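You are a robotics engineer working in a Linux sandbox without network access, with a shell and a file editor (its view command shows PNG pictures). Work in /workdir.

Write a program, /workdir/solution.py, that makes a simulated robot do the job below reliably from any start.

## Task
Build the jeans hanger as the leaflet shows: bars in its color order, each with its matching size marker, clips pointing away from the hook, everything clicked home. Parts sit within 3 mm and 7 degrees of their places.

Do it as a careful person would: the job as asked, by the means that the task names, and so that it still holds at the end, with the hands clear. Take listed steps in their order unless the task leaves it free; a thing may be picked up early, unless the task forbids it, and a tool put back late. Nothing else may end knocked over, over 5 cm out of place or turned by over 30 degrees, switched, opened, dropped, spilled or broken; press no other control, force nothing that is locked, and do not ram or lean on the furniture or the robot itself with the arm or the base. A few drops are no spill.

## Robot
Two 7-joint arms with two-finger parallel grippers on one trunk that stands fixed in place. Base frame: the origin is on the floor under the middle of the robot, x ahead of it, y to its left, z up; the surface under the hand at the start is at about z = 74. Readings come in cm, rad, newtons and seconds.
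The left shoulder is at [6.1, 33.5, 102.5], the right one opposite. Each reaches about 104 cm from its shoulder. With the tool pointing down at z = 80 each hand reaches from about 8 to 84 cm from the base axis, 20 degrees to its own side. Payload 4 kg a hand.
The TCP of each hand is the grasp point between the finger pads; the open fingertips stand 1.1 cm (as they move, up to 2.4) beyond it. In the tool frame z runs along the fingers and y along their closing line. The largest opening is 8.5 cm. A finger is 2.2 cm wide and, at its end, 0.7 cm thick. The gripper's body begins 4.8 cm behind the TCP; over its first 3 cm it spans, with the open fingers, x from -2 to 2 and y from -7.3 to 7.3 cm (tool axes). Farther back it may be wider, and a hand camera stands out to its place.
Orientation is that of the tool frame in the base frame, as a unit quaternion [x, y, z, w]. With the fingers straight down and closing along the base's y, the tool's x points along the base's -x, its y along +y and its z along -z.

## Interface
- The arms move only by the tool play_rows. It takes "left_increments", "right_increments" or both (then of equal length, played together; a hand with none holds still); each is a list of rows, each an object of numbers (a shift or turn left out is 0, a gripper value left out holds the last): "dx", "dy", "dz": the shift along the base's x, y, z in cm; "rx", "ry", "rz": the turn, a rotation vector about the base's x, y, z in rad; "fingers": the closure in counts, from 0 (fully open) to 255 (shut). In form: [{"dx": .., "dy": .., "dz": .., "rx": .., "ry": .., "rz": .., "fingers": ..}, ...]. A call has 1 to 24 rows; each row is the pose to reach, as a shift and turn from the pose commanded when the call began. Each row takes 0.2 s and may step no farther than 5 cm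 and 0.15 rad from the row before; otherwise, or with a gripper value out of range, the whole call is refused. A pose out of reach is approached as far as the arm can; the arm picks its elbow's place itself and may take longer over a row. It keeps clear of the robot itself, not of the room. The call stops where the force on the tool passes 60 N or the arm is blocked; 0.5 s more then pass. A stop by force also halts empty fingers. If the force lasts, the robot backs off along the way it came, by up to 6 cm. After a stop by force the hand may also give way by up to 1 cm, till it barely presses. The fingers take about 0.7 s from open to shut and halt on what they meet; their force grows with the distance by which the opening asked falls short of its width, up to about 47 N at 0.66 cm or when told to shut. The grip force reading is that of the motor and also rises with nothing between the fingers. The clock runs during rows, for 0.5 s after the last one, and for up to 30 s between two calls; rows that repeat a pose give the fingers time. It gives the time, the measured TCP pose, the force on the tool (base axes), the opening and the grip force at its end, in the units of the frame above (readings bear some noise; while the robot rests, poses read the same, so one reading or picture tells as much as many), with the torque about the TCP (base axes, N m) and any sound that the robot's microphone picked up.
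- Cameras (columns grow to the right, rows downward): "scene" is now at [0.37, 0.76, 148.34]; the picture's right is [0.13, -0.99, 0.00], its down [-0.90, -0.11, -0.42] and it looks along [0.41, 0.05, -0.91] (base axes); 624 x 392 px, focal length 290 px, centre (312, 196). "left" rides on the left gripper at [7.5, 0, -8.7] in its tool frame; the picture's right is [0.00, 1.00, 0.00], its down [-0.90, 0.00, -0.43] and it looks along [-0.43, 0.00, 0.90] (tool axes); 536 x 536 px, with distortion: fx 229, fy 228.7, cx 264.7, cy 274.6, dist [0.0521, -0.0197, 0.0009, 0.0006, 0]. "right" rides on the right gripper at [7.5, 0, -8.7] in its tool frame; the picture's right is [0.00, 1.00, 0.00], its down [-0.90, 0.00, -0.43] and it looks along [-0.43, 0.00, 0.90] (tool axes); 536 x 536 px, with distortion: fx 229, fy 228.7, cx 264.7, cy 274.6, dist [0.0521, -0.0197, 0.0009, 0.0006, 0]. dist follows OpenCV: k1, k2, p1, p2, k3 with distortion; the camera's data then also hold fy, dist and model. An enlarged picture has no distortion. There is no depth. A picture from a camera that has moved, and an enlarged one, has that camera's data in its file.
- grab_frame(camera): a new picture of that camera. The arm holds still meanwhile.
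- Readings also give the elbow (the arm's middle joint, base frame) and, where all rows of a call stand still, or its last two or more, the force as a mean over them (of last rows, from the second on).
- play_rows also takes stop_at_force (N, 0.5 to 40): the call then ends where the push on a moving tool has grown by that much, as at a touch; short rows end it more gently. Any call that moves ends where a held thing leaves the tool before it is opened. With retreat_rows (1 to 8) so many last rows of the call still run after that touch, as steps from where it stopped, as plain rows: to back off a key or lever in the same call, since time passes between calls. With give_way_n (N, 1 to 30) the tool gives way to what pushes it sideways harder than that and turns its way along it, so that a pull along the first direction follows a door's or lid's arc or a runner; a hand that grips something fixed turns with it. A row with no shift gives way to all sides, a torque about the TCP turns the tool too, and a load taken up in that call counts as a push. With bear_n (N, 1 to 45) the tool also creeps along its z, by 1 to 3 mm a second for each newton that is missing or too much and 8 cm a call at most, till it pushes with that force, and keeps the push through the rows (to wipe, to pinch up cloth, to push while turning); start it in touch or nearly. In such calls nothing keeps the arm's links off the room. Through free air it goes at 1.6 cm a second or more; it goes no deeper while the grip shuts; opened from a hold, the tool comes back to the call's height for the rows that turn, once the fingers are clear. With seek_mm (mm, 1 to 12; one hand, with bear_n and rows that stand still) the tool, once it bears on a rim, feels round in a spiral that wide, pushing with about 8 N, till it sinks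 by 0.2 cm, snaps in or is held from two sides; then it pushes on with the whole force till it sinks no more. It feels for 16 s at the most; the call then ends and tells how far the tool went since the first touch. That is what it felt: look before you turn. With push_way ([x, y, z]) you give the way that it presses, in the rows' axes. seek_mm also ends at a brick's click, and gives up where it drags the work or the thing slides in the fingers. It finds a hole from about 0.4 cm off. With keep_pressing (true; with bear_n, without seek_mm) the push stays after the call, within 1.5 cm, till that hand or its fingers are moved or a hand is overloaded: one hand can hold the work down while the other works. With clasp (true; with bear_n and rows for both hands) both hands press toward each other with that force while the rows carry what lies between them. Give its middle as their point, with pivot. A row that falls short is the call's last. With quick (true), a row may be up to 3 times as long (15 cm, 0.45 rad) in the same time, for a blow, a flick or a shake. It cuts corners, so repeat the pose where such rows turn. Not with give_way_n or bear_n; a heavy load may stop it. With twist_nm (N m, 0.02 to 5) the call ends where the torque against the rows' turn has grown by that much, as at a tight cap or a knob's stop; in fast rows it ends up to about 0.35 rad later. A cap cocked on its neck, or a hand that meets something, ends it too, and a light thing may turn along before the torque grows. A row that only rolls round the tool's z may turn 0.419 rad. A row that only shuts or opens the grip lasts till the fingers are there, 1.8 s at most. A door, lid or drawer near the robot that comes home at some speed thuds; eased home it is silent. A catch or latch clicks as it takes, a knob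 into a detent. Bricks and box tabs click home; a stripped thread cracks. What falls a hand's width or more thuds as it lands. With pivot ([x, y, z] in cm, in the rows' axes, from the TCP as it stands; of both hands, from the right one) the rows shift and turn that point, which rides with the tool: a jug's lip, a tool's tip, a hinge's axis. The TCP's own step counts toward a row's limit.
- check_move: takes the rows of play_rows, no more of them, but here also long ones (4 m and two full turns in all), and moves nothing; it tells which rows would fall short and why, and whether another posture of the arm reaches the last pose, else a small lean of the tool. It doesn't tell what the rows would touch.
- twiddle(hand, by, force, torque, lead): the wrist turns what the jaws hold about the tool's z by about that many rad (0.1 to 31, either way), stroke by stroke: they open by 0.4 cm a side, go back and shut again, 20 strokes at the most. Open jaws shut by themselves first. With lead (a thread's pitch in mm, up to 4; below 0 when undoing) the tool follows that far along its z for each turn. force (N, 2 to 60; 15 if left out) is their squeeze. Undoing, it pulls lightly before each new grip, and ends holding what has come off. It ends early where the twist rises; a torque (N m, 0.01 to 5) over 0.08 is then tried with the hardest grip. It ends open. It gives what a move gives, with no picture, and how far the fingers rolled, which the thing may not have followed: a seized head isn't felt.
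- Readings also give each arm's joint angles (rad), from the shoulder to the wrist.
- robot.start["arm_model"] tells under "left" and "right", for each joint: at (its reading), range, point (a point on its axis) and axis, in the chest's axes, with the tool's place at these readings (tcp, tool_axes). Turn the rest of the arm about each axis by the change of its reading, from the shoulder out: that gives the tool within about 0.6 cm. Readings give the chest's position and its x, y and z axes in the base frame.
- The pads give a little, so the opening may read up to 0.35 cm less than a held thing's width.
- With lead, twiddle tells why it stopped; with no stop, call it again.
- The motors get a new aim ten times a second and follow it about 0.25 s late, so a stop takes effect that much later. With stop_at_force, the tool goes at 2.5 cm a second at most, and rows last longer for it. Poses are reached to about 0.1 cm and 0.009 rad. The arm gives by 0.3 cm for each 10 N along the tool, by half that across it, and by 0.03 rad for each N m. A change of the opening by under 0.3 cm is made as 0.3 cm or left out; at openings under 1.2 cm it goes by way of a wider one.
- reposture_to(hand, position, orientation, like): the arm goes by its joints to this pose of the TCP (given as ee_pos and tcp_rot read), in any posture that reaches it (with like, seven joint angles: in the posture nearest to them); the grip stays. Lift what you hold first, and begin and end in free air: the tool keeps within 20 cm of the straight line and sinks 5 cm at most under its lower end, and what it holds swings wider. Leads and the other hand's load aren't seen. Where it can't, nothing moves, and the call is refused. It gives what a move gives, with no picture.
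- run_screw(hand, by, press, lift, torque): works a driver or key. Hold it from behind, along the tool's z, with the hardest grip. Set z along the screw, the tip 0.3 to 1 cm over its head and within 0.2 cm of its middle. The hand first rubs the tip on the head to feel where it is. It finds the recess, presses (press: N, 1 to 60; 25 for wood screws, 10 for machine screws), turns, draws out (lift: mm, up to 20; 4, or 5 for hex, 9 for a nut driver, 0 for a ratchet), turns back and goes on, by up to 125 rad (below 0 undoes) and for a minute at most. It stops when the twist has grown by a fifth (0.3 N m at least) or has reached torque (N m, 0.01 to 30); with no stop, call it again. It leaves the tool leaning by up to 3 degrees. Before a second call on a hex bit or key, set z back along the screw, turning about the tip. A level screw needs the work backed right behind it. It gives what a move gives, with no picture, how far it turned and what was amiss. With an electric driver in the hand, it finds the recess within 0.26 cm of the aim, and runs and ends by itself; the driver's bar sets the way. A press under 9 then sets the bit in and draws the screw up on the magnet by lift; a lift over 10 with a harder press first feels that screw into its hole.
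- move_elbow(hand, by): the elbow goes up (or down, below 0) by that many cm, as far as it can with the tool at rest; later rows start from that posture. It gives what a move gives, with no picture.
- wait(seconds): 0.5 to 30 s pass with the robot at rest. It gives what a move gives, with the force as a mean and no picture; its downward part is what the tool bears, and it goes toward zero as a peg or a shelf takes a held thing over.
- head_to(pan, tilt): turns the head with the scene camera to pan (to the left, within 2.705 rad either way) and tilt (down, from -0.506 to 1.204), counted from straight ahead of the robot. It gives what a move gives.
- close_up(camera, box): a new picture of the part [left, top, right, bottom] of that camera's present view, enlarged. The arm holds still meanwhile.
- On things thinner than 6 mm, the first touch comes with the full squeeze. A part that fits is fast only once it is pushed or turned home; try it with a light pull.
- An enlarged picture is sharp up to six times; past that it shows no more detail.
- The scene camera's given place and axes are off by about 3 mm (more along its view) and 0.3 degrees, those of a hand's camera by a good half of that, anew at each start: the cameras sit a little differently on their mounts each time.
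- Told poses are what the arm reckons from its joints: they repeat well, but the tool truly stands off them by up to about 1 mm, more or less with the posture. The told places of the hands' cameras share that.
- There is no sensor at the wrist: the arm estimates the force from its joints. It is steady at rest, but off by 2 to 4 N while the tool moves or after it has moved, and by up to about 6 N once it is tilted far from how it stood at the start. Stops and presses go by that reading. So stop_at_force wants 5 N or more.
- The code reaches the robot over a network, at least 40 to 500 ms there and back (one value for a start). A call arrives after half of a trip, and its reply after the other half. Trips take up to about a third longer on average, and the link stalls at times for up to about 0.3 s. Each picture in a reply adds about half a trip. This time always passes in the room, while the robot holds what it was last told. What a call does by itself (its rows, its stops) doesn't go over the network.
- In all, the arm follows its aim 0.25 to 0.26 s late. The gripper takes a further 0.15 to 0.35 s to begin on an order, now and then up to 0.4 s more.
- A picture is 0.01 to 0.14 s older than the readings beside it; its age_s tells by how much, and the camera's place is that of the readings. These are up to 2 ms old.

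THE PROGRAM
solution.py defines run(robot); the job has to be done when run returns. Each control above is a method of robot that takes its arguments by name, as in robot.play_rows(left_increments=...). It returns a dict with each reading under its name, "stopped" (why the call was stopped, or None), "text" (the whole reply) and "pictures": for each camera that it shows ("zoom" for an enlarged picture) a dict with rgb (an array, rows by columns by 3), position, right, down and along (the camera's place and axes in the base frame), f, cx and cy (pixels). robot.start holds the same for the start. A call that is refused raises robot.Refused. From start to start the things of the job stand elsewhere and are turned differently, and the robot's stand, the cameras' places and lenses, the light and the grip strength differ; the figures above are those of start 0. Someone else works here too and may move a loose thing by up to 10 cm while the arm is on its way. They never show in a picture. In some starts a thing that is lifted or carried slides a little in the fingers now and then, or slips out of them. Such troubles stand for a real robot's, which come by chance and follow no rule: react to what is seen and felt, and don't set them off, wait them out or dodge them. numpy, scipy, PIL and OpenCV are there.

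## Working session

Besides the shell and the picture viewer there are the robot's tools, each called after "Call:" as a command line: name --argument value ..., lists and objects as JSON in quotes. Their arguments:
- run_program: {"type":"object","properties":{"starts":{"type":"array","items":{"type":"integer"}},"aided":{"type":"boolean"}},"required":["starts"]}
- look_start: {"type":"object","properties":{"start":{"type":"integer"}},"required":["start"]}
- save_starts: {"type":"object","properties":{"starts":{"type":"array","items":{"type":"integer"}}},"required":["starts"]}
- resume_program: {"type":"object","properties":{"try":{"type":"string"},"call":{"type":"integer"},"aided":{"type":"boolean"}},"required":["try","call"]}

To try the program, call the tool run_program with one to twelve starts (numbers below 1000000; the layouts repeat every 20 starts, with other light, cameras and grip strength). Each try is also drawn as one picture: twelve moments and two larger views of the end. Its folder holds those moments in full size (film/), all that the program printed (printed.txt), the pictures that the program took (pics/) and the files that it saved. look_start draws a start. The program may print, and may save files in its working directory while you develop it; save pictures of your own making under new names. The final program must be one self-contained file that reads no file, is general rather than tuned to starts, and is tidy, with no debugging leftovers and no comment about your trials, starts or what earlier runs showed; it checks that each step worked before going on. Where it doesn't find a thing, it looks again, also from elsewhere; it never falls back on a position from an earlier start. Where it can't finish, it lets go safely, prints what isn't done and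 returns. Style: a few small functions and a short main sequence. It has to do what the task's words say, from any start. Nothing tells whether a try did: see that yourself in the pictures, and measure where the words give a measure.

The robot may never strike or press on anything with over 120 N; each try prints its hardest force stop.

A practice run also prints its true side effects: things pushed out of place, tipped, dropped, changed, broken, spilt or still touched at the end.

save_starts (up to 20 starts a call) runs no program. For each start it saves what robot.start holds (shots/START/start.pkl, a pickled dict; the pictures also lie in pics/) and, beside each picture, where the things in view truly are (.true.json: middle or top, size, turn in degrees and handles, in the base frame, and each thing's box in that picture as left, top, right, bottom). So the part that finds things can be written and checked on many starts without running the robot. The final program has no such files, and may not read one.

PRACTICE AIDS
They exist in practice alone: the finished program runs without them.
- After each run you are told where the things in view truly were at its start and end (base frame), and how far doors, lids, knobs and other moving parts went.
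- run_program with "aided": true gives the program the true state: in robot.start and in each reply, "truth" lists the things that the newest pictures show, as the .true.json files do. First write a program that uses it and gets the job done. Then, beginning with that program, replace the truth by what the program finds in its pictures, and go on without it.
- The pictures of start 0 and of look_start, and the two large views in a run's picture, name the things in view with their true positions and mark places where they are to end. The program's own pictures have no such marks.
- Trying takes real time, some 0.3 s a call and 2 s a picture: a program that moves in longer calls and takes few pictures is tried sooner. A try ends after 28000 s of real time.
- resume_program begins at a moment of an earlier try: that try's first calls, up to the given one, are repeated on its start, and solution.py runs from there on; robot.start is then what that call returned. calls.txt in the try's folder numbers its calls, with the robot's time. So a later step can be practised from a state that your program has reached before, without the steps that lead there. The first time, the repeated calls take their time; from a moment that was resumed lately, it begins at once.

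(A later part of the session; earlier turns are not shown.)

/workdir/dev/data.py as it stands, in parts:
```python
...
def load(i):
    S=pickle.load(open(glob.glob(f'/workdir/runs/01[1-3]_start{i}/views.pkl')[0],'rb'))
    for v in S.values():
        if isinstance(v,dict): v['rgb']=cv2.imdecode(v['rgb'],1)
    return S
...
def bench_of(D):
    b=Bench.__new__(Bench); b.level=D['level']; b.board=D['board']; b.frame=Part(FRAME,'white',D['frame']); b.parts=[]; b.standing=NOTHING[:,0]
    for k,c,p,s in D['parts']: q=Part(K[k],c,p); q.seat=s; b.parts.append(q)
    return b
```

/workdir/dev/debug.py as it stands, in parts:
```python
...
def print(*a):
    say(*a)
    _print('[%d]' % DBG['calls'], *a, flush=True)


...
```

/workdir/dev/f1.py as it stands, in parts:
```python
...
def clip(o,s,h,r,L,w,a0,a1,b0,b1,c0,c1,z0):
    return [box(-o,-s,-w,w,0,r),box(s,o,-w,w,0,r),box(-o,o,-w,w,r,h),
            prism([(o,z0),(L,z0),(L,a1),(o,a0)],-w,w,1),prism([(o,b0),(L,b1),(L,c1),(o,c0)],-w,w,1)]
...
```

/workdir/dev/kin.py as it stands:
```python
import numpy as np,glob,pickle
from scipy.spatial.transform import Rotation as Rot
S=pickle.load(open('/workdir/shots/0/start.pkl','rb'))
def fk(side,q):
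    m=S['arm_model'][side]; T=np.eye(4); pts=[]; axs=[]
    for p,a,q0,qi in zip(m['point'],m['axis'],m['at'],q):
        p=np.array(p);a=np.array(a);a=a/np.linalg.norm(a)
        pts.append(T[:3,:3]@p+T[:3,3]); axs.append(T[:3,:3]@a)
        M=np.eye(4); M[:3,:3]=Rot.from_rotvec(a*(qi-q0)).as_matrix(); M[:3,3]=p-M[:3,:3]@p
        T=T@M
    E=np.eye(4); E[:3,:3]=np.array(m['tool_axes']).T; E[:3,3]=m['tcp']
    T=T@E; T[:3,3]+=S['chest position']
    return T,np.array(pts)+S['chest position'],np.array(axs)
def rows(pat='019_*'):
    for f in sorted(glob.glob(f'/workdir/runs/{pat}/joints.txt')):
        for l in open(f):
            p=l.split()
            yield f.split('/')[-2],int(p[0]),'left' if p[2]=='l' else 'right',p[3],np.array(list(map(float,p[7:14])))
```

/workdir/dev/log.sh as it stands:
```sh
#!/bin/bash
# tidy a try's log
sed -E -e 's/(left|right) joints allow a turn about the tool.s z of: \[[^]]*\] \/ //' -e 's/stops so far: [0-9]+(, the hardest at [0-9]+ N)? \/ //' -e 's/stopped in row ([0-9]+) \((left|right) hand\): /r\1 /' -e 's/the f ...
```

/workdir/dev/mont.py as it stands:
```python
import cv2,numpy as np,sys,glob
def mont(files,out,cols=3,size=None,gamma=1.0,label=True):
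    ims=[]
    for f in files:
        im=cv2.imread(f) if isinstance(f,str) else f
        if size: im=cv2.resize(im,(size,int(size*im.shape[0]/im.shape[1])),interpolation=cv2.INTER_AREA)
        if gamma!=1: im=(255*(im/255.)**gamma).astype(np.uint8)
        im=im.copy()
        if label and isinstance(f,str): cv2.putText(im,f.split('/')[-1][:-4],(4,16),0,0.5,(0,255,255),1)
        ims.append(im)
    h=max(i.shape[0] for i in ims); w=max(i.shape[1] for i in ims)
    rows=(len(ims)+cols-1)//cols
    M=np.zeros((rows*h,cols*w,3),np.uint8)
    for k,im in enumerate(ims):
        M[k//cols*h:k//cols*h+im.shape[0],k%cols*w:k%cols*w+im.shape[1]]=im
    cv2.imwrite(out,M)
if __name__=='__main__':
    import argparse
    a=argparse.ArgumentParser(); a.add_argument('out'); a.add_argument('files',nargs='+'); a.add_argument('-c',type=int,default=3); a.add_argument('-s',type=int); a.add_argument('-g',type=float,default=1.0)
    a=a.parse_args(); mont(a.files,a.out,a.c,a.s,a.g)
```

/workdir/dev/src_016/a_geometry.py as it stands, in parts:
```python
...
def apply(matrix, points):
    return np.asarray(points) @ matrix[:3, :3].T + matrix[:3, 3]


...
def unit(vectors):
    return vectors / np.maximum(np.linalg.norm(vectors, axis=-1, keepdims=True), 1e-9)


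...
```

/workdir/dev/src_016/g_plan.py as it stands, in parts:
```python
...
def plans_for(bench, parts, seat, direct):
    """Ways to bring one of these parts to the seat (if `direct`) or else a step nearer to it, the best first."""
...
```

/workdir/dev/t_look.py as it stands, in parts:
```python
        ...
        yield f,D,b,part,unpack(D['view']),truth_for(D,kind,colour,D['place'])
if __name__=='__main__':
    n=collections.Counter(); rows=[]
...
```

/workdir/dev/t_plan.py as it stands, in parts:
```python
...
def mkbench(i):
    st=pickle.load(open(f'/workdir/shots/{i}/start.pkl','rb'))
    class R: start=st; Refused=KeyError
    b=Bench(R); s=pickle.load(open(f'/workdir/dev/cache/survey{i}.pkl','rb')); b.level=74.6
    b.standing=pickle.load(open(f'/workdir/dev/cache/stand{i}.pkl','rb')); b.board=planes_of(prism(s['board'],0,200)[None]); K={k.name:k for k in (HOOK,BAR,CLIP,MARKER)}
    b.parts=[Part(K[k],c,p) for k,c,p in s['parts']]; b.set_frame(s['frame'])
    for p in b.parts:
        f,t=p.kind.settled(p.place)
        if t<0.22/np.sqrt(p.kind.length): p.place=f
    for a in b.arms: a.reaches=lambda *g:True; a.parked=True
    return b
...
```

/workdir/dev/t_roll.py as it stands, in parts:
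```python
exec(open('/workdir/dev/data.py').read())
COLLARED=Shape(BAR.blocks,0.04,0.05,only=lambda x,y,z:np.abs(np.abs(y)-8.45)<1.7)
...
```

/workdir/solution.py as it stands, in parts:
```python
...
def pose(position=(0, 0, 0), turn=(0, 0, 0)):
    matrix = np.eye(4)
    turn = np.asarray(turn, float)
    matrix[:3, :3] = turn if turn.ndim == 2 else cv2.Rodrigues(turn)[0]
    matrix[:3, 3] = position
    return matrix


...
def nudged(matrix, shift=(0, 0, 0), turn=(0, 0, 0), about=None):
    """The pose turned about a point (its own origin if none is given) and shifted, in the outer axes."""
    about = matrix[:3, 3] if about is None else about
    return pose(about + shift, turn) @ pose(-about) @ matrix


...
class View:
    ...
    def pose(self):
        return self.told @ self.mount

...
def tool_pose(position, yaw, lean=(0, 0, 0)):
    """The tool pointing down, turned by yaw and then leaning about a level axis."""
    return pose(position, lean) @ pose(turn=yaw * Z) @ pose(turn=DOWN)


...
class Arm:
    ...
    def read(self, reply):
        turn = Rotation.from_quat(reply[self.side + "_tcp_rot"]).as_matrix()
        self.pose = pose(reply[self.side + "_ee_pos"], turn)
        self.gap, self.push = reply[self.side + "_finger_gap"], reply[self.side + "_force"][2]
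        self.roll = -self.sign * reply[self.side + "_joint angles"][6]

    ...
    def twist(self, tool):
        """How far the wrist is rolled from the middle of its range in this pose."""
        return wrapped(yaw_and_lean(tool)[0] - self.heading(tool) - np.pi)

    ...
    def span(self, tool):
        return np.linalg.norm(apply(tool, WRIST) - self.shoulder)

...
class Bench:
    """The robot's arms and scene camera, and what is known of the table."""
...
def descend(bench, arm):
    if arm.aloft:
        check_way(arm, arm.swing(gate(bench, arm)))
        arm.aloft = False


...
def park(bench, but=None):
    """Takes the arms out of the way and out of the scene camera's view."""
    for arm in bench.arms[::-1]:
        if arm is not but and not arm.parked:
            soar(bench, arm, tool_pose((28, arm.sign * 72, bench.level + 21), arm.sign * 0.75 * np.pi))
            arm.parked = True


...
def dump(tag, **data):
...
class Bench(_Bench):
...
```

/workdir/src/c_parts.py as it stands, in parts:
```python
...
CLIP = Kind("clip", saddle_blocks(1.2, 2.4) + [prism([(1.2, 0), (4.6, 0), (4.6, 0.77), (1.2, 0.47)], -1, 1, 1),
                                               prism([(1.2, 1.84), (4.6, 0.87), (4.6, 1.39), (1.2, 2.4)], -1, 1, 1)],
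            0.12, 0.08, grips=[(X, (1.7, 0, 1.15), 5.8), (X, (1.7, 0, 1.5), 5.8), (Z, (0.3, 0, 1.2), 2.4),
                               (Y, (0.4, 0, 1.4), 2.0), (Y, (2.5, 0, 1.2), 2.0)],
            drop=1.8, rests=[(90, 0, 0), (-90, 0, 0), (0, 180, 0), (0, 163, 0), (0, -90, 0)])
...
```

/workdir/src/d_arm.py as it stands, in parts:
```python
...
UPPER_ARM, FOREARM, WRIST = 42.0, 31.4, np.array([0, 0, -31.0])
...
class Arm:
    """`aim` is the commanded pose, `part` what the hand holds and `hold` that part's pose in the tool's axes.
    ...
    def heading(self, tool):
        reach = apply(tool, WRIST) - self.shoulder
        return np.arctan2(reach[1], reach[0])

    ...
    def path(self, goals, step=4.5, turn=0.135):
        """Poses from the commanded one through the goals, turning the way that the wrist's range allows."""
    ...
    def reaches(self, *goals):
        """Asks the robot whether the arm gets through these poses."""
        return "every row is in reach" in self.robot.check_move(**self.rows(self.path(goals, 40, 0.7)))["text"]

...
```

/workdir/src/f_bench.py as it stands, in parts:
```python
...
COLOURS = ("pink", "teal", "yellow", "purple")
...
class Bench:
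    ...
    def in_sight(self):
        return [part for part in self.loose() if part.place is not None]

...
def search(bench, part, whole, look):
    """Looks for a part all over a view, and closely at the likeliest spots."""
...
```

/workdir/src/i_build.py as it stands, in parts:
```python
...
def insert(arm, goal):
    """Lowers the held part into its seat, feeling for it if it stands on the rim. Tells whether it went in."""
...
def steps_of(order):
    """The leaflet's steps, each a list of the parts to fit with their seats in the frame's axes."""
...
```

View /tmp/m.png

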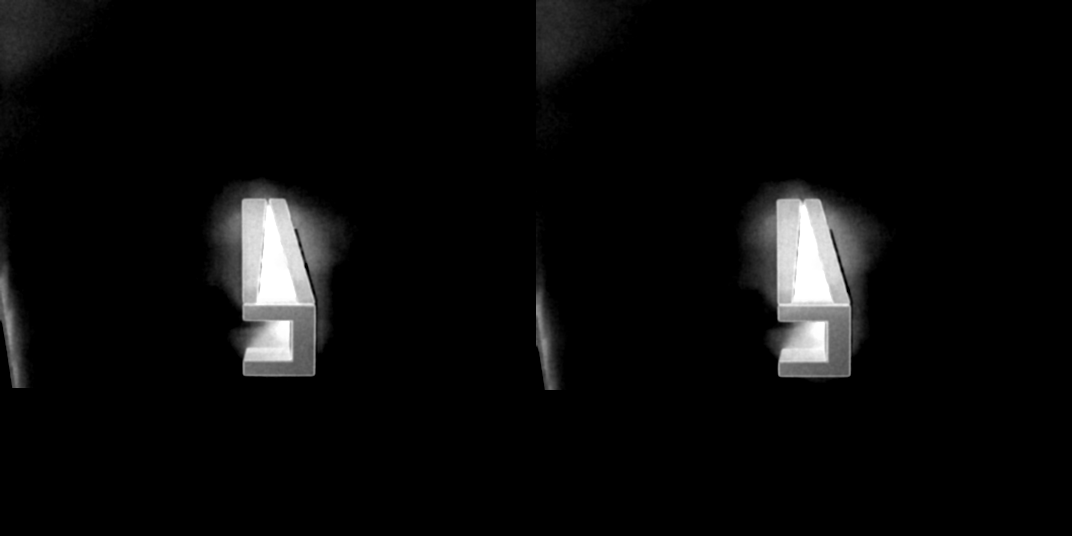

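```bash
cd /workdir; rm -f /tmp/m.png; cat >> dev/kin.py <<'E'
import cv2
def scatter(x,y,c,title,xr,yr,cr,W=480,H=380):
    im=np.full((H,W,3),255,np.uint8)
    px=lambda v:int(30+(v-xr[0])/(xr[1]-xr[0])*(W-40)); py=lambda v:int(H-20-(v-yr[0])/(yr[1]-yr[0])*(H-45))
    for g in np.arange(np.ceil(xr[0]*2)/2,xr[1]+.01,.5): cv2.line(im,(px(g),py(yr[0])),(px(g),py(yr[1])),(220,)*3); cv2.putText(im,'%g'%g,(px(g)-10,H-5),0,.35,(0,0,0))
    for g in np.arange(np.ceil(yr[0]*2)/2,yr[1]+.01,.5): cv2.line(im,(px(xr[0]),py(g)),(px(xr[1]),py(g)),(220,)*3); cv2.putText(im,'%g'%g,(0,py(g)+4),0,.35,(0,0,0))
    col=cv2.applyColorMap(np.uint8(255*np.clip((np.asarray(c)-cr[0])/(cr[1]-cr[0]),0,1))[:,None],cv2.COLORMAP_JET)[:,0]
    for a,b,k in zip(x,y,col): cv2.circle(im,(px(a),py(b)),2,tuple(map(int,k)),-1)
    cv2.putText(im,title,(30,15),0,.45,(0,0,0)); return im
E
python3 - <<'E'
import sys; sys.path.insert(0,'/workdir/dev')
from kin import *
D=[]
for t,c,side,m,q in rows():
    if m!='R': continue
    T,P,A=fk(side,q); s=1 if side=='left' else -1
    sh,el,wr=P[1],P[3],P[5]
    u=(wr-sh)/np.linalg.norm(wr-sh); up=np.array([0,0,1])-u*u[2]; up/=np.linalg.norm(up); left=np.cross(up,u)
    e=el-sh; sw=np.arctan2(e@left,e@up)*s   # outward positive
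    head=np.arctan2(u[1],u[0])*s
    D.append((s,sw,head,-q[6],q[5],q[4],np.arccos(-T[2,2]),np.linalg.norm(wr-sh)))
D=np.array(D); ims=[]
for i,s in enumerate((1,-1)):
    A=D[(D[:,0]==s)]
    B=A[A[:,6]<0.1]; C=A[A[:,6]>=0.1]
    ims.append(np.hstack([scatter(B[:,2],B[:,1],B[:,3],'heading vs swivel; colour -q7',(-1.5,1),(-1,1.5),(-3,3)),
     scatter(B[:,3],B[:,1],B[:,2],'-q7 vs swivel; colour heading',(-3.1,3.1),(-1,1.5),(-1.2,.5)),
     scatter(C[:,5],C[:,4],C[:,1],'leaned: q5 vs q6; colour swivel',(-3.1,3.1),(-1.5,2),(-1,1))]))
cv2.imwrite('/tmp/m.png',np.vstack(ims))
E
```

```text
<stdin>:11: RuntimeWarning: invalid value encountered in arccos
```

View /tmp/m.png

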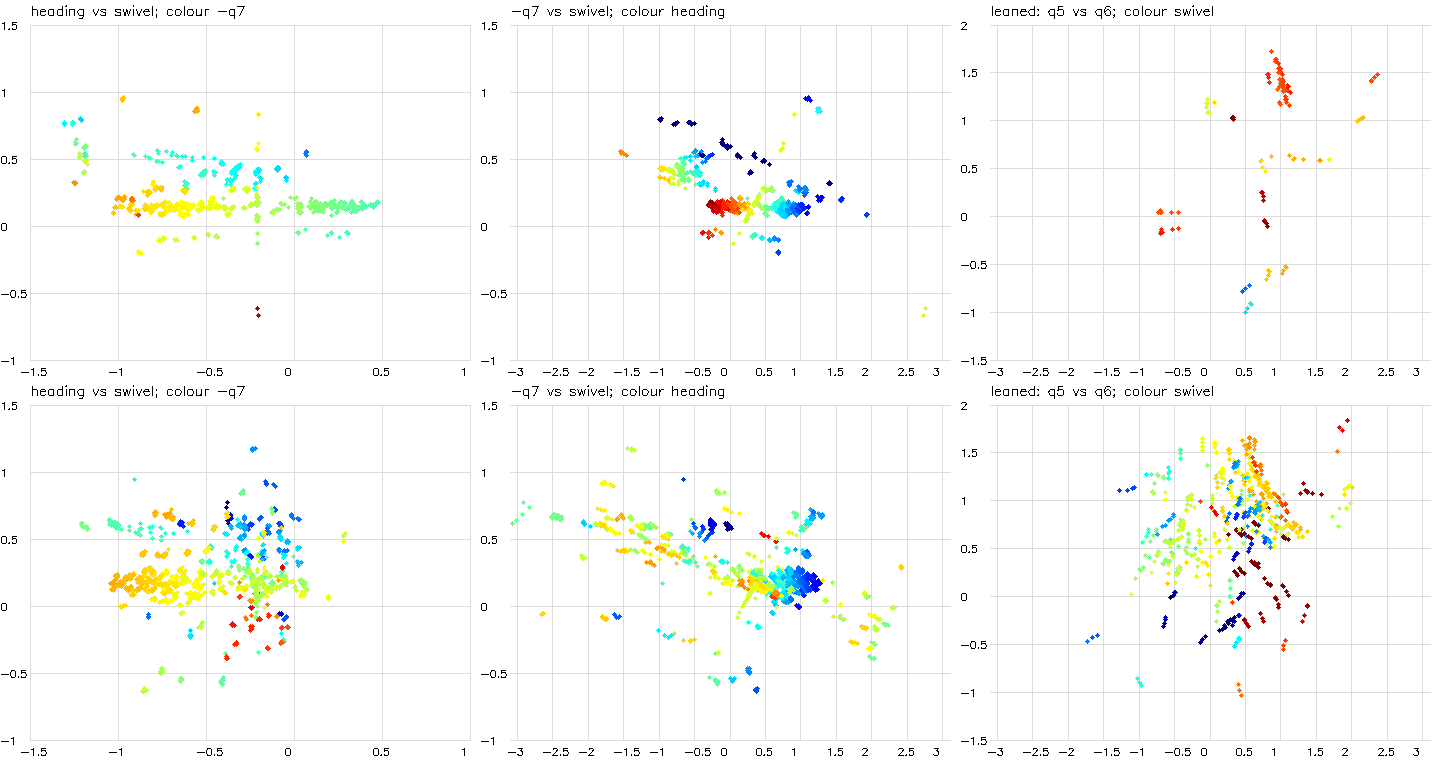

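```bash
cd /workdir; cp solution.py /tmp/sol_keep.py; cat > dev/x_reach.py <<'E'


import pickle, re
def note(*a): pass
def run(robot):
    bench = Bench(robot); bench.level = 74.6
    rng = np.random.default_rng(int(robot.start['left_ee_pos'][0]*100)); out = []
    park(bench)
    def sample(arm):
        while True:
            yaw = rng.uniform(-np.pi, np.pi); lean = rng.choice(np.radians([0, 0, 0, 0, -12, -24, 20, 48, 58]))
            t = tool_pose((rng.uniform(28, 62), arm.sign * rng.uniform(-40, 45), 77.4), yaw) @ pose(turn=lean * Y)
            if 27 < arm.span(t) < 71 and abs(arm.twist(t)) < 3.0:
                return t
    for arm in bench.arms:
        park(bench, but=arm); descend(bench, arm)
        for k in range(700):
            a, b = sample(arm), sample(arm)
            goals = [nudged(t, up * Z) for t in (a, b) for up in (6, 0, 6)]
            try:
                text = robot.check_move(**arm.rows(arm.path(goals, 40, 0.7)))['text']
            except robot.Refused as e:
                text = 'refused ' + str(e)
            out.append((arm.side, a, b, len(arm.path(goals[:3], 40, 0.7)), text.split('\n')[0][:400]))
    pickle.dump(out, open('reach.pkl', 'wb'))
E
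cat src/[a-h]_*.py dev/x_reach.py > solution.py; python3 -c "exec(open('solution.py').read())"
```

```text
(no output)
```

Call:
run_program --starts '[4]' --aided true

```text
start 4: the program ran to its end; ended at 217 s after 1406 calls; force stops 0; side effects: none; picture: runs/020_start4/film.png
truly, at the start (base frame, cm): hanger frame middle [40.1, -0.6, 75.4], turned -90.0 degrees; hanger hook middle [29.5, 21.1, 75.7], turned -90.0 degrees; pink hanger bar middle [40.1, 34.5, 75.3], turned -90.0 degrees; teal hanger bar middle [44.7, 43.4, 75.3], turned -96.0 degrees; yellow hanger bar middle [34.6, 29.8, 75.3], turned 89.0 degrees; purple hanger bar middle [51.2, 38.6, 75.3], turned -91.0 degrees; hanger clip middle [33.4, -24.9, 75.6], turned -50.0 degrees; hanger clip middle [39.7, -26.4, 75.8], turned -98.0 degrees; hanger clip middle [46.3, -26.4, 75.8], turned -87.0 degrees; hanger clip middle [58.0, -26.0, 75.4], turned -120.0 degrees; hanger clip middle [32.4, -38.7, 75.6], turned -129.0 degrees; hanger clip middle [40.0, -35.4, 75.8], turned -87.0 degrees; hanger clip middle [45.9, -33.6, 75.6], turned -24.0 degrees; hanger clip middle [53.6, -35.7, 75.6], turned 154.0 degrees; pink size marker middle [25.9, -28.1, 75.7], turned 101.0 degrees; teal size marker middle [49.8, -42.0, 75.4], turned -114.0 degrees
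truly, at the end (base frame, cm): hanger frame middle [40.1, -0.6, 75.4], turned -90.0 degrees; hanger hook middle [29.5, 21.1, 75.7], turned -90.0 degrees; pink hanger bar middle [40.1, 34.5, 75.3], turned -90.0 degrees; teal hanger bar middle [44.7, 43.4, 75.3], turned -96.0 degrees; yellow hanger bar middle [34.6, 29.8, 75.3], turned 89.0 degrees; purple hanger bar middle [51.2, 38.6, 75.3], turned -91.0 degrees; hanger clip middle [33.4, -24.9, 75.6], turned -50.0 degrees; hanger clip middle [39.7, -26.4, 75.8], turned -98.0 degrees; hanger clip middle [46.3, -26.4, 75.8], turned -87.0 degrees; hanger clip middle [58.0, -26.0, 75.4], turned -120.0 degrees; hanger clip middle [32.4, -38.7, 75.6], turned -129.0 degrees; hanger clip middle [40.0, -35.4, 75.8], turned -87.0 degrees; hanger clip middle [45.9, -33.6, 75.6], turned -24.0 degrees; hanger clip middle [53.6, -35.7, 75.6], turned 154.0 degrees; pink size marker middle [25.9, -28.1, 75.7], turned 101.0 degrees; teal size marker middle [49.8, -42.0, 75.4], turned -114.0 degrees
```

```bash
cd /workdir; rm -f /tmp/m.png; cat > dev/t_reach.py <<'E'
exec(open('/workdir/dev/data.py').read())
from kin import scatter
import re
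R=pickle.load(open('/workdir/runs/020_start4/reach.pkl','rb'))
st=pickle.load(open('/workdir/shots/4/start.pkl','rb'))
class Rb: start=st; Refused=KeyError
A={s:Arm(Rb,s) for s in ('left','right')}
def wrist(self,tool,sw=0.15):
    reach=apply(tool,WRIST)-self.shoulder; span=np.linalg.norm(reach); line=reach/span
    up=unit(Z-line*line[2]); bulge=np.cos(sw)*up+np.sin(sw)*self.sign*np.cross(up,line)
    along=(UPPER_ARM**2+span**2-FOREARM**2)/(2*span)
    f=unit(reach-along*line-np.sqrt(max(UPPER_ARM**2-along**2,0))*bulge)@tool[:3,:3]
    return np.arccos(f[2]),np.arctan2(f[1],f[0])
def parse(text):
    if 'every row' in text: return 99,''
    m=re.search(r'\(row (\d+): ([^;]*);',text)
    return (int(m.group(1)),re.sub(r' \(1 is.*','',m.group(2))) if m else (0,text[:40])
E
python3 - <<'E'
exec(open('/workdir/dev/t_reach.py').read())
print(collections.Counter((parse(r[4])[1],parse(r[4])[0]<=r[3]) for r in R).most_common())
D=[]
for side,a,b,n,text in R:
    arm=A[side]; row,why=parse(text); be,ro=wrist(arm,a)
    code=0 if row>n else 1 if 'body' in why else 2 if 'joint 7 ' in why else 3
    D.append((arm.sign*arm.heading(a),arm.sign*arm.twist(a),be,arm.sign*ro,code,np.degrees(np.arccos(-a[2,2]*.999999)),arm.span(a)))
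D=np.array(D); U=D[D[:,5]<1]; L=D[D[:,5]>=1]
cv2.imwrite('/tmp/m.png',np.vstack([np.hstack([scatter(M[:,1],M[:,0],M[:,4],'twist vs heading',(-3.2,3.2),(-1.5,.6),(-.3,3),700,420),scatter(M[:,3],M[:,2],M[:,4],'roll vs bend',(-3.2,3.2),(0,2.3),(-.3,3),700,420)]) for M in (U,L)]))
E
```

```text
[(('', False), 1305), (('joint 7 at its end', True), 32), (('joint 7 at its end', False), 22), (("the arm would meet the robot's body", False), 12), (("the arm would meet the robot's body", True), 10), (('joint 6 at its end', True), 4), (('the arm would meet the other arm', False), 4), (('joint 6, 7 at its end', False), 4), (('joint 4 at its end', False), 3), (('the arm would meet the other arm', True), 2), (('joint 6 at its end', False), 1), (('joint 6, 7 at its end', True), 1)]
```

View /tmp/m.png

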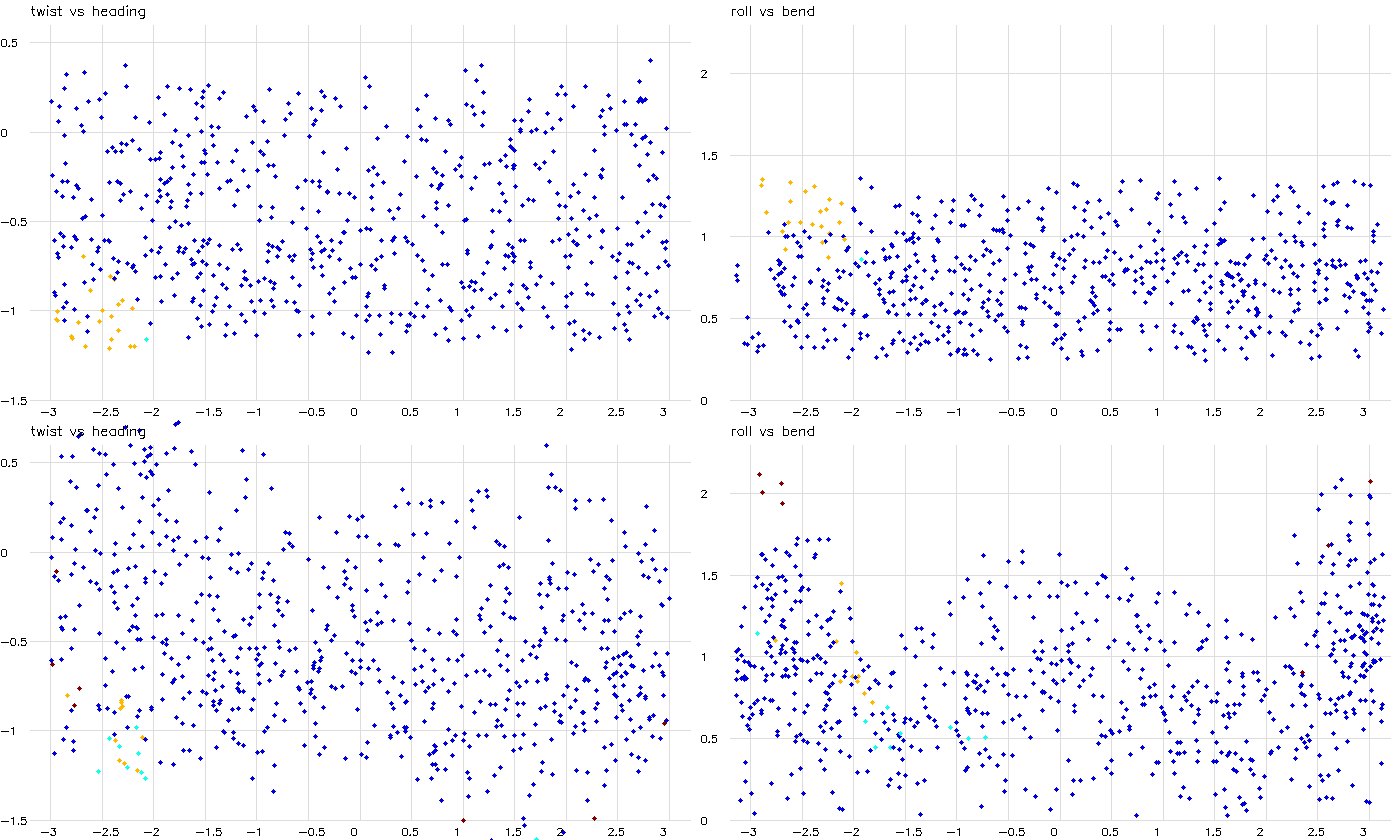

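```bash
cd /workdir; python3 - <<'E'
exec(open('/workdir/dev/t_reach.py').read())
def desc(arm,t):
    be,ro=wrist(arm,t); return 'h %5.2f tw %5.2f lean %3.0f bend %4.2f roll %5.2f span %2.0f'%(arm.sign*arm.heading(t),arm.sign*arm.twist(t),np.degrees(np.arcsin(t[2,0])),be,arm.sign*ro,arm.span(t))
def ok(arm,t):
    h=arm.sign*arm.heading(t); tw=arm.sign*arm.twist(t)
    return h>-1.3 and abs(tw)<2.7 and tw+1.2*min(h+0.4,0)>-2.7 and wrist(arm,t)[0]<1.8
n=0
for side,a,b,k,text in R:
    arm=A[side]; row,why=parse(text)
    if ok(arm,a) and ok(arm,b):
        n+=1
        if row<99: print(side[0],'1st' if row<=k else '2nd',desc(arm,a),'|',desc(arm,b),why)
print(n)
E
for s in 5 12 13 15; do echo == $s; dev/log.sh 019_start$s | grep -E "TAKE|check_move|Looking|look " | tail -9 | cut -c1-150; done
```

```text
l 2nd h -1.06 tw  2.08 lean   0 bend 0.82 roll  2.24 span 55 | h  0.67 tw -1.24 lean  58 bend 1.00 roll  2.74 span 28 joint 4 at its end
l 2nd h  0.55 tw -0.93 lean  20 bend 0.13 roll -2.64 span 30 | h -1.16 tw  1.15 lean  48 bend 0.94 roll  2.95 span 36 joint 4 at its end
939
== 5
[628 921s] check_move: left hand would fall short: row 5, 6, 7, 8 (row 5: joint 7 at its end (1 is at the shoulder); short by 0.5 cm and 0.279 rad; an
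[628 921s] Looking again: no black clip can be taken.
[641 943s] check_move: left hand would fall short: row 5, 6, 7, 8 (row 5: joint 7 at its end (1 is at the shoulder); short by 0.5 cm and 0.279 rad; an
[642 943s] check_move: left hand would fall short: row 5, 6, 7, 8 (row 5: joint 7 at its end (1 is at the shoulder); short by 0.7 cm and 0.384 rad; an
[643 943s] check_move: left hand would fall short: row 5, 6, 7, 8, 10, 12, 13, 14 (row 5: joint 7 at its end (1 is at the shoulder); short by 0.5 cm a
[644 943s] check_move: left hand would fall short: row 5, 6, 7, 8 (row 5: joint 7 at its end (1 is at the shoulder); short by 0.7 cm and 0.384 rad; an
[645 943s] check_move: left hand would fall short: row 5, 6, 7, 8 (row 5: joint 7 at its end (1 is at the shoulder); short by 0.5 cm and 0.279 rad; an
[646 943s] check_move: left hand would fall short: row 5, 6, 7, 8 (row 5: joint 7 at its end (1 is at the shoulder); short by 0.5 cm and 0.279 rad; an
[646 943s] Looking again: no black clip can be taken.
== 12
[600 874s] check_move: right hand would fall short: row 3, 4, 5, 6 (row 3: joint 6, 7 at its end (1 is at the shoulder); short by 0.3 cm and 0.454 rad
[601 874s] check_move: right hand would fall short: row 9, 10, 11, 12, 13 (row 9: joint 7 at its end (1 is at the shoulder); short by 1.9 cm and 0.279
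[602 874s] TAKE black clip right stage cost 0.0 w 2.0 o 3.2 0 0 [ 42.34 -19.64 77.77] [ 42.36 -19.6 77.81]
[613 890s] check_move: right hand would fall short: row 3, 4, 5, 6 (row 3: joint 6, 7 at its end (1 is at the shoulder); short by 0.2 cm and 0.489 rad
[614 890s] check_move: right hand would fall short: row 9, 10, 11, 12, 13 (row 9: joint 7 at its end (1 is at the shoulder); short by 1.9 cm and 0.279
[617 892s] look black clip 1.55 [ 40.29 -20.86 74.73 0. 0. 30.27] err [-0.04 -0.01 0.13] yaw 0 tilt 0/0
[618 892s] check_move: right hand would fall short: row 3, 4, 5, 6 (row 3: joint 6, 7 at its end (1 is at the shoulder); short by 0.2 cm and 0.489 rad
[619 892s] check_move: right hand would fall short: row 9, 10, 11, 12, 13 (row 9: joint 7 at its end (1 is at the shoulder); short by 1.9 cm and 0.279
[620 892s] TAKE black clip right stage cost 0.0 w 2.0 o 3.2 0 0 [ 42.45 -19.6 77.79] [ 42.36 -19.6 77.81]
== 13
[744 1255s] check_move: left hand would fall short: row 6, 7, 8, 9 (row 6: joint 7 at its end (1 is at the shoulder); short by 0.4 cm and 0.209 rad; a
[745 1255s] check_move: left hand would fall short: row 6, 7, 8, 9, 13 (row 6: joint 7 at its end (1 is at the shoulder); short by 0.4 cm and 0.227 ra
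[746 1255s] check_move: left hand would fall short: row 5, 6, 7, 8 (row 5: joint 7 at its end (1 is at the shoulder); short by 0.7 cm and 0.367 rad; a
[747 1255s] check_move: left hand would fall short: row 5, 6, 7, 8 (row 5: joint 7 at its end (1 is at the shoulder); short by 0.5 cm and 0.314 rad; a
[748 1255s] check_move: left hand would fall short: row 5, 6, 7, 8 (row 5: joint 7 at its end (1 is at the shoulder); short by 0.7 cm and 0.384 rad; a
[749 1255s] check_move: left hand would fall short: row 5, 6, 7, 8 (row 5: joint 7 at its end (1 is at the shoulder); short by 0.5 cm and 0.314 rad; a
[750 1255s] check_move: left hand would fall short: row 5, 6, 7, 8 (row 5: joint 7 at its end (1 is at the shoulder); short by 0.5 cm and 0.314 rad; a
[751 1255s] check_move: left hand would fall short: row 5, 6, 7, 8 (row 5: joint 7 at its end (1 is at the shoulder); short by 0.5 cm and 0.314 rad; a
[751 1255s] Looking again: no black clip can be taken.
== 15
[589 948s] check_move: right hand would fall short: row 5, 6, 7, 8, 9, 10 (row 5: joint 7 at its end (1 is at the shoulder); short by 0.0 cm and 1.763
[589 948s] Looking again: no black clip can be taken.
[605 991s] look black clip 1.65 [ 60.15 -27.97 75.59 90. -0. -60.11] err [-0.04 0.16 -0.01] yaw -0 tilt 90/90
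[606 991s] check_move: right hand would fall short: row 9, 10, 11 (row 9: joint 7 at its end (1 is at the shoulder); short by 0.0 cm and 0.768 rad; an
[607 991s] check_move: right hand would fall short: row 9, 10, 11 (row 9: joint 7 at its end (1 is at the shoulder); short by 0.0 cm and 0.768 rad; an
[608 991s] check_move: right hand would fall short: row 9, 10, 11 (row 9: joint 7 at its end (1 is at the shoulder); short by 0.0 cm and 0.873 rad; an
[609 991s] check_move: right hand would fall short: row 9, 10, 11 (row 9: joint 7 at its end (1 is at the shoulder); short by 0.0 cm and 0.855 rad; an
[610 991s] check_move: right hand would fall short: row 5, 6, 7, 8, 9, 10 (row 5: joint 7 at its end (1 is at the shoulder); short by 0.1 cm and 1.763
[611 991s] check_move: right hand would fall short: row 5, 6, 7, 8, 9, 10 (row 5: joint 7 at its end (1 is at the shoulder); short by 0.1 cm and 1.763
```

```bash
cd /workdir; awk '$1>=470 && $1<=545 && $3=="r"' runs/019_start12/joints.txt | awk 'NR%2==1' | head -30; echo; awk '$1>=440 && $1<=612 && $3=="r"' runs/019_start15/joints.txt | awk 'NR%2==1' | head -40;  dev/log.sh 019_start15 | grep -E "TAKE" | tail -4;  dev/log.sh 019_start12 | grep -E "TAKE" | tail -16 | head -7
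```

```text
472 742 r R 42.0 -20.0 84.0 -0.33 0.76 -1.05 1.98 -2.29 -0.92 2.49 0.49 0.16
478 746 r R 42.0 -20.0 81.0 -0.29 0.8 -0.98 2.01 -2.22 -0.85 2.44 0.56 0.16
480 749 r R 42.0 -20.0 78.0 -0.25 0.86 -0.91 2.03 -2.14 -0.79 2.38 0.62 0.16
482 752 r R 42.0 -20.0 83.0 -0.32 0.78 -1.03 1.99 -2.27 -0.9 2.48 0.51 0.16
484 755 r R 42.0 -20.0 78.0 -0.24 0.85 -0.91 2.03 -2.14 -0.79 2.38 0.62 0.16
486 758 r R 42.0 -20.0 83.0 -0.32 0.77 -1.02 1.99 -2.27 -0.9 2.48 0.51 0.16
495 764 r R 42.0 -20.0 83.0 -0.31 0.78 -1.02 1.99 -2.27 -0.9 2.48 0.51 0.16
497 766 r R 42.0 -20.0 78.0 -0.25 0.86 -0.92 2.03 -2.14 -0.79 2.37 0.63 0.16
499 769 r R 42.0 -20.0 83.0 -0.31 0.77 -1.02 1.99 -2.27 -0.9 2.48 0.51 0.16
501 772 r R 42.0 -20.0 80.0 -0.28 0.82 -0.96 2.01 -2.21 -0.84 2.43 0.57 0.16
503 775 r R 42.0 -20.0 78.0 -0.25 0.86 -0.92 2.03 -2.14 -0.79 2.38 0.62 0.16
508 779 r R 42.0 -20.0 84.0 -0.32 0.75 -1.03 1.98 -2.3 -0.92 2.5 0.49 0.16
514 784 r R 42.0 -20.0 81.0 -0.28 0.8 -0.97 2.0 -2.23 -0.85 2.45 0.56 0.16
516 787 r R 42.0 -20.0 78.0 -0.24 0.86 -0.91 2.02 -2.15 -0.79 2.39 0.63 0.16
518 790 r R 42.0 -20.0 83.0 -0.31 0.78 -1.02 1.98 -2.27 -0.9 2.48 0.51 0.16
520 793 r R 42.0 -20.0 78.0 -0.24 0.85 -0.91 2.03 -2.15 -0.79 2.39 0.62 0.16
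522 796 r R 42.0 -20.0 83.0 -0.31 0.77 -1.02 1.99 -2.28 -0.9 2.48 0.51 0.15
531 801 r R 42.0 -20.0 83.0 -0.31 0.77 -1.02 1.99 -2.28 -0.9 2.48 0.51 0.15
533 804 r R 42.0 -20.0 78.0 -0.24 0.85 -0.9 2.03 -2.16 -0.78 2.38 0.62 0.15
535 807 r R 42.0 -20.0 83.0 -0.31 0.77 -1.02 1.99 -2.28 -0.9 2.48 0.51 0.15
537 809 r R 42.0 -20.0 80.0 -0.28 0.81 -0.96 2.01 -2.21 -0.84 2.43 0.57 0.16
539 813 r R 42.0 -20.0 78.0 -0.25 0.86 -0.91 2.02 -2.15 -0.79 2.38 0.62 0.15
544 817 r R 42.0 -20.0 84.0 -0.32 0.75 -1.03 1.97 -2.31 -0.92 2.51 0.49 0.15

440 729 r R 59.0 -11.0 80.0 0.27 0.88 -0.26 1.36 0.28 0.91 -0.62 0.87 -0.42
442 734 r R 59.0 -11.0 78.0 0.27 0.92 -0.26 1.37 0.28 0.88 -0.62 0.9 -0.42
444 738 r R 59.0 -11.0 78.0 0.26 0.92 -0.26 1.38 0.28 0.86 -0.61 0.9 -0.41
446 742 r R 59.0 -11.0 80.0 0.27 0.87 -0.26 1.38 0.27 0.9 -0.6 0.86 -0.41
449 749 r R 75.0 -27.0 82.0 0.12 1.15 0.12 0.62 -0.11 1.38 -1.46 1.17 -1.51
453 754 r R 75.0 -27.0 79.0 0.12 1.18 0.12 0.66 -0.11 1.31 -1.46 1.2 -1.51
455 758 r R 75.0 -27.0 76.0 0.12 1.21 0.12 0.68 -0.12 1.25 -1.46 1.23 -1.51
457 764 r R 60.0 -30.0 82.0 -0.14 0.81 -0.34 1.45 0.31 0.94 0.24 0.78 0.46
459 768 r R 60.0 -30.0 77.0 -0.12 0.89 -0.31 1.48 0.33 0.83 0.22 0.86 0.46
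461 771 r R 60.0 -30.0 82.0 -0.13 0.81 -0.33 1.45 0.3 0.93 0.24 0.78 0.46
464 778 r R 59.0 -31.0 83.0 -0.02 0.61 0.11 1.91 -0.85 0.41 -1.77 0.61 -2.54
479 790 r R 46.0 -25.0 96.0 0.08 0.33 -0.16 1.76 0.06 1.05 -0.26 0.33 -0.21
489 813 r S 46.0 -25.0 96.0 -0.11 0.36 -0.41 1.76 0.16 1.06 -0.36 0.33 -0.21
492 820 r R 59.0 -31.0 83.0 -0.13 0.61 -0.05 1.92 -0.67 0.34 -1.92 0.61 -2.54
507 832 r R 46.0 -25.0 96.0 -0.13 0.37 -0.43 1.75 0.18 1.06 -0.36 0.34 -0.2
517 856 r S 46.0 -25.0 96.0 -0.12 0.36 -0.43 1.75 0.18 1.06 -0.37 0.34 -0.21
520 862 r R 59.0 -31.0 83.0 -0.13 0.61 -0.05 1.92 -0.65 0.33 -1.95 0.61 -2.55
535 875 r R 46.0 -25.0 96.0 -0.12 0.36 -0.41 1.76 0.16 1.05 -0.35 0.33 -0.2
545 899 r S 46.0 -25.0 96.0 -0.12 0.36 -0.42 1.75 0.17 1.06 -0.36 0.34 -0.2
548 905 r R 59.0 -31.0 83.0 -0.13 0.61 -0.05 1.91 -0.65 0.34 -1.96 0.61 -2.55
563 918 r R 46.0 -25.0 96.0 -0.11 0.36 -0.41 1.76 0.16 1.05 -0.36 0.33 -0.21
573 942 r S 46.0 -25.0 96.0 -0.1 0.36 -0.4 1.75 0.16 1.06 -0.35 0.34 -0.21
576 948 r R 59.0 -31.0 83.0 -0.13 0.61 -0.05 1.91 -0.64 0.35 -1.95 0.61 -2.54
591 960 r R 46.0 -25.0 96.0 -0.11 0.36 -0.41 1.76 0.16 1.06 -0.36 0.33 -0.21
601 984 r S 46.0 -25.0 96.0 -0.12 0.36 -0.42 1.75 0.17 1.06 -0.36 0.34 -0.21
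604 991 r R 59.0 -31.0 83.0 -0.13 0.61 -0.04 1.91 -0.66 0.35 -1.93 0.61 -2.54
[384 633s] TAKE black clip right seat cost 0.2 w 5.8 o 7.0 0 0 [ 59.93 -33.09 77.15] [58.61 -3.05 77.63]
[409 674s] TAKE black clip right stage cost 3.8 w 5.8 o 7.0 -12 48 [ 60.72 -40.72 77.53] [ 59.25 -33.71 77.67]
[425 706s] TAKE black clip right seat cost 0.2 w 5.8 o 7.0 0 0 [ 59.92 -34.8 77.16] [ 58.68 -10.57 77.63]
[451 749s] TAKE black clip right stage cost 0.2 w 5.8 o 7.0 0 0 [ 74.84 -26.82 76.38] [ 60.04 -29.98 77.13]
[332 519s] TAKE black clip left stage cost 1.2 w 5.8 o 7.0 -12 58 [ 33.97 -23.15 77.17] [ 35. -22.09 77.34]
[349 562s] TAKE black clip right seat cost 0.1 w 5.8 o 7.0 0 0 [ 34.95 -22.78 77.25] [36.55 -7.91 77.64]
[376 604s] TAKE black clip right stage cost 2.3 w 5.8 o 6.4 -24 58 [ 38.07 -29.55 77.27] [ 38.33 -23.53 77.32]
[396 639s] TAKE black clip right seat cost 0.1 w 5.8 o 7.0 0 0 [ 38.38 -24.89 77.2 ] [53.4 14.59 77.64]
[421 675s] TAKE black clip right stage cost 4.1 w 5.8 o 6.4 -24 58 [ 40.47 -17.83 77.27] [ 40.39 -19.26 77.32]
[439 702s] TAKE black clip right stage cost 0.1 w 2.0 o 3.2 0 0 [ 41.97 -19.26 77.76] [ 42.36 -19.6 77.81]
[458 723s] TAKE black clip right stage cost 0.0 w 2.0 o 3.2 0 0 [ 42.45 -19.54 77.79] [ 42.36 -19.6 77.81]
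```

```bash
cd /workdir; cat > dev/t_replan.py <<'E'
exec(open('/workdir/dev/t_reach.py').read())
def note(*a): pass
def desc(arm,t):
    be,ro=wrist(arm,t); return 'h %5.2f tw %5.2f lean %3.0f bend %4.2f roll %5.2f span %2.0f'%(arm.sign*arm.heading(t),arm.sign*arm.twist(t),np.degrees(np.arcsin(t[2,0])),be,arm.sign*ro,arm.span(t))
def bench_at(run,call):
    D=pickle.load(open(glob.glob(f'/workdir/runs/{run}/p{call:04d}_look.pkl')[0],'rb'))
    b=bench_of(D); b.standing=pickle.load(open(glob.glob(f'/workdir/runs/{run}/p*_survey.pkl')[0],'rb'))['standing']
    class Rb: start=pickle.load(open(f'/workdir/shots/{int(run.split("start")[1])%20}/start.pkl','rb')); Refused=KeyError
    b.arms=[Arm(Rb,s) for s in ('left','right')]
    part=min(b.in_sight(),key=lambda p:np.abs(p.place-D['guess']).sum()); part.place=D['place']
    return b,part
if __name__=='__main__':
    b,part=bench_at(sys.argv[1],int(sys.argv[2]))
    job=[j for st in steps_of(COLOURS)[2:4] for j in st][sum(p.kind is CLIP and p.seat is not None for p in b.parts)]
    for plan in itertools.islice(plans_for(b,[part],job.seat,True),12):
        a=plan.grasp.arm; print(a.side[0],plan.seats,'%.1f'%plan.grasp.cost,desc(a,plan.grasp.tool),'|',desc(a,plan.goal))
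E
python3 dev/t_replan.py 019_start15 605; python3 dev/t_replan.py 019_start4 502;  python3 dev/t_replan.py 019_start4 369
```

```text
r False 1.5 h  0.08 tw  2.54 lean -24 bend 0.15 roll  1.94 span 43 | h  0.47 tw -1.52 lean  58 bend 0.89 roll -2.76 span 46
r False 1.5 h  0.08 tw  2.54 lean -24 bend 0.16 roll  1.97 span 43 | h  0.47 tw -1.52 lean  58 bend 0.89 roll -2.77 span 46
r False 1.5 h  0.08 tw  2.54 lean -24 bend 0.15 roll  1.94 span 43 | h  0.40 tw -1.44 lean  48 bend 0.73 roll -2.57 span 46
r False 1.5 h  0.08 tw  2.54 lean -24 bend 0.16 roll  1.97 span 43 | h  0.40 tw -1.45 lean  48 bend 0.73 roll -2.58 span 46
r False 0.0 h -0.06 tw -0.46 lean   0 bend 0.81 roll -0.30 span 55 | h -0.06 tw -0.46 lean   0 bend 0.82 roll -0.30 span 55
r False 0.0 h -0.06 tw -0.46 lean   0 bend 0.81 roll -0.30 span 54 | h -0.06 tw -0.46 lean   0 bend 0.81 roll -0.30 span 54
r False 1.4 h  0.35 tw  1.65 lean -24 bend 0.41 roll  0.97 span 37 | h  0.59 tw -2.16 lean  58 bend 1.18 roll -2.69 span 50
r False 0.8 h  0.18 tw  1.82 lean -12 bend 0.38 roll  1.70 span 38 | h  0.59 tw -2.16 lean  58 bend 1.18 roll -2.69 span 50
r False 1.4 h  0.34 tw  1.66 lean -24 bend 0.40 roll  0.97 span 37 | h  0.59 tw -2.17 lean  58 bend 1.18 roll -2.69 span 50
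r False 0.8 h  0.17 tw  1.83 lean -12 bend 0.38 roll  1.71 span 38 | h  0.59 tw -2.16 lean  58 bend 1.18 roll -2.70 span 50
r False 1.4 h  0.35 tw  1.65 lean -24 bend 0.41 roll  0.97 span 37 | h  0.53 tw -2.10 lean  48 bend 1.02 roll -2.61 span 48
r False 1.4 h  0.34 tw  1.66 lean -24 bend 0.40 roll  0.97 span 37 | h  0.54 tw -2.11 lean  48 bend 1.02 roll -2.61 span 48
r False 0.2 h -0.27 tw -2.38 lean -12 bend 0.65 roll -1.89 span 49 | h -0.59 tw  2.16 lean  58 bend 1.47 roll  2.74 span 56
r False 1.4 h -0.37 tw -2.29 lean -24 bend 0.58 roll -1.32 span 45 | h -0.60 tw  2.17 lean  58 bend 1.47 roll  2.73 span 56
r False 0.2 h -0.27 tw -2.38 lean -12 bend 0.65 roll -1.89 span 49 | h -0.65 tw  1.70 lean  48 bend 1.05 roll  2.81 span 43
r False 0.2 h -0.18 tw -2.46 lean   0 bend 0.87 roll -2.25 span 55 | h -0.59 tw  2.16 lean  58 bend 1.47 roll  2.73 span 56
r False 1.4 h -0.37 tw -2.29 lean -24 bend 0.58 roll -1.32 span 45 | h -0.60 tw  1.13 lean  48 bend 1.00 roll  3.12 span 31
r False 1.4 h -0.36 tw -2.30 lean -24 bend 0.58 roll -1.33 span 45 | h -0.66 tw  1.71 lean  48 bend 1.05 roll  2.81 span 43
```

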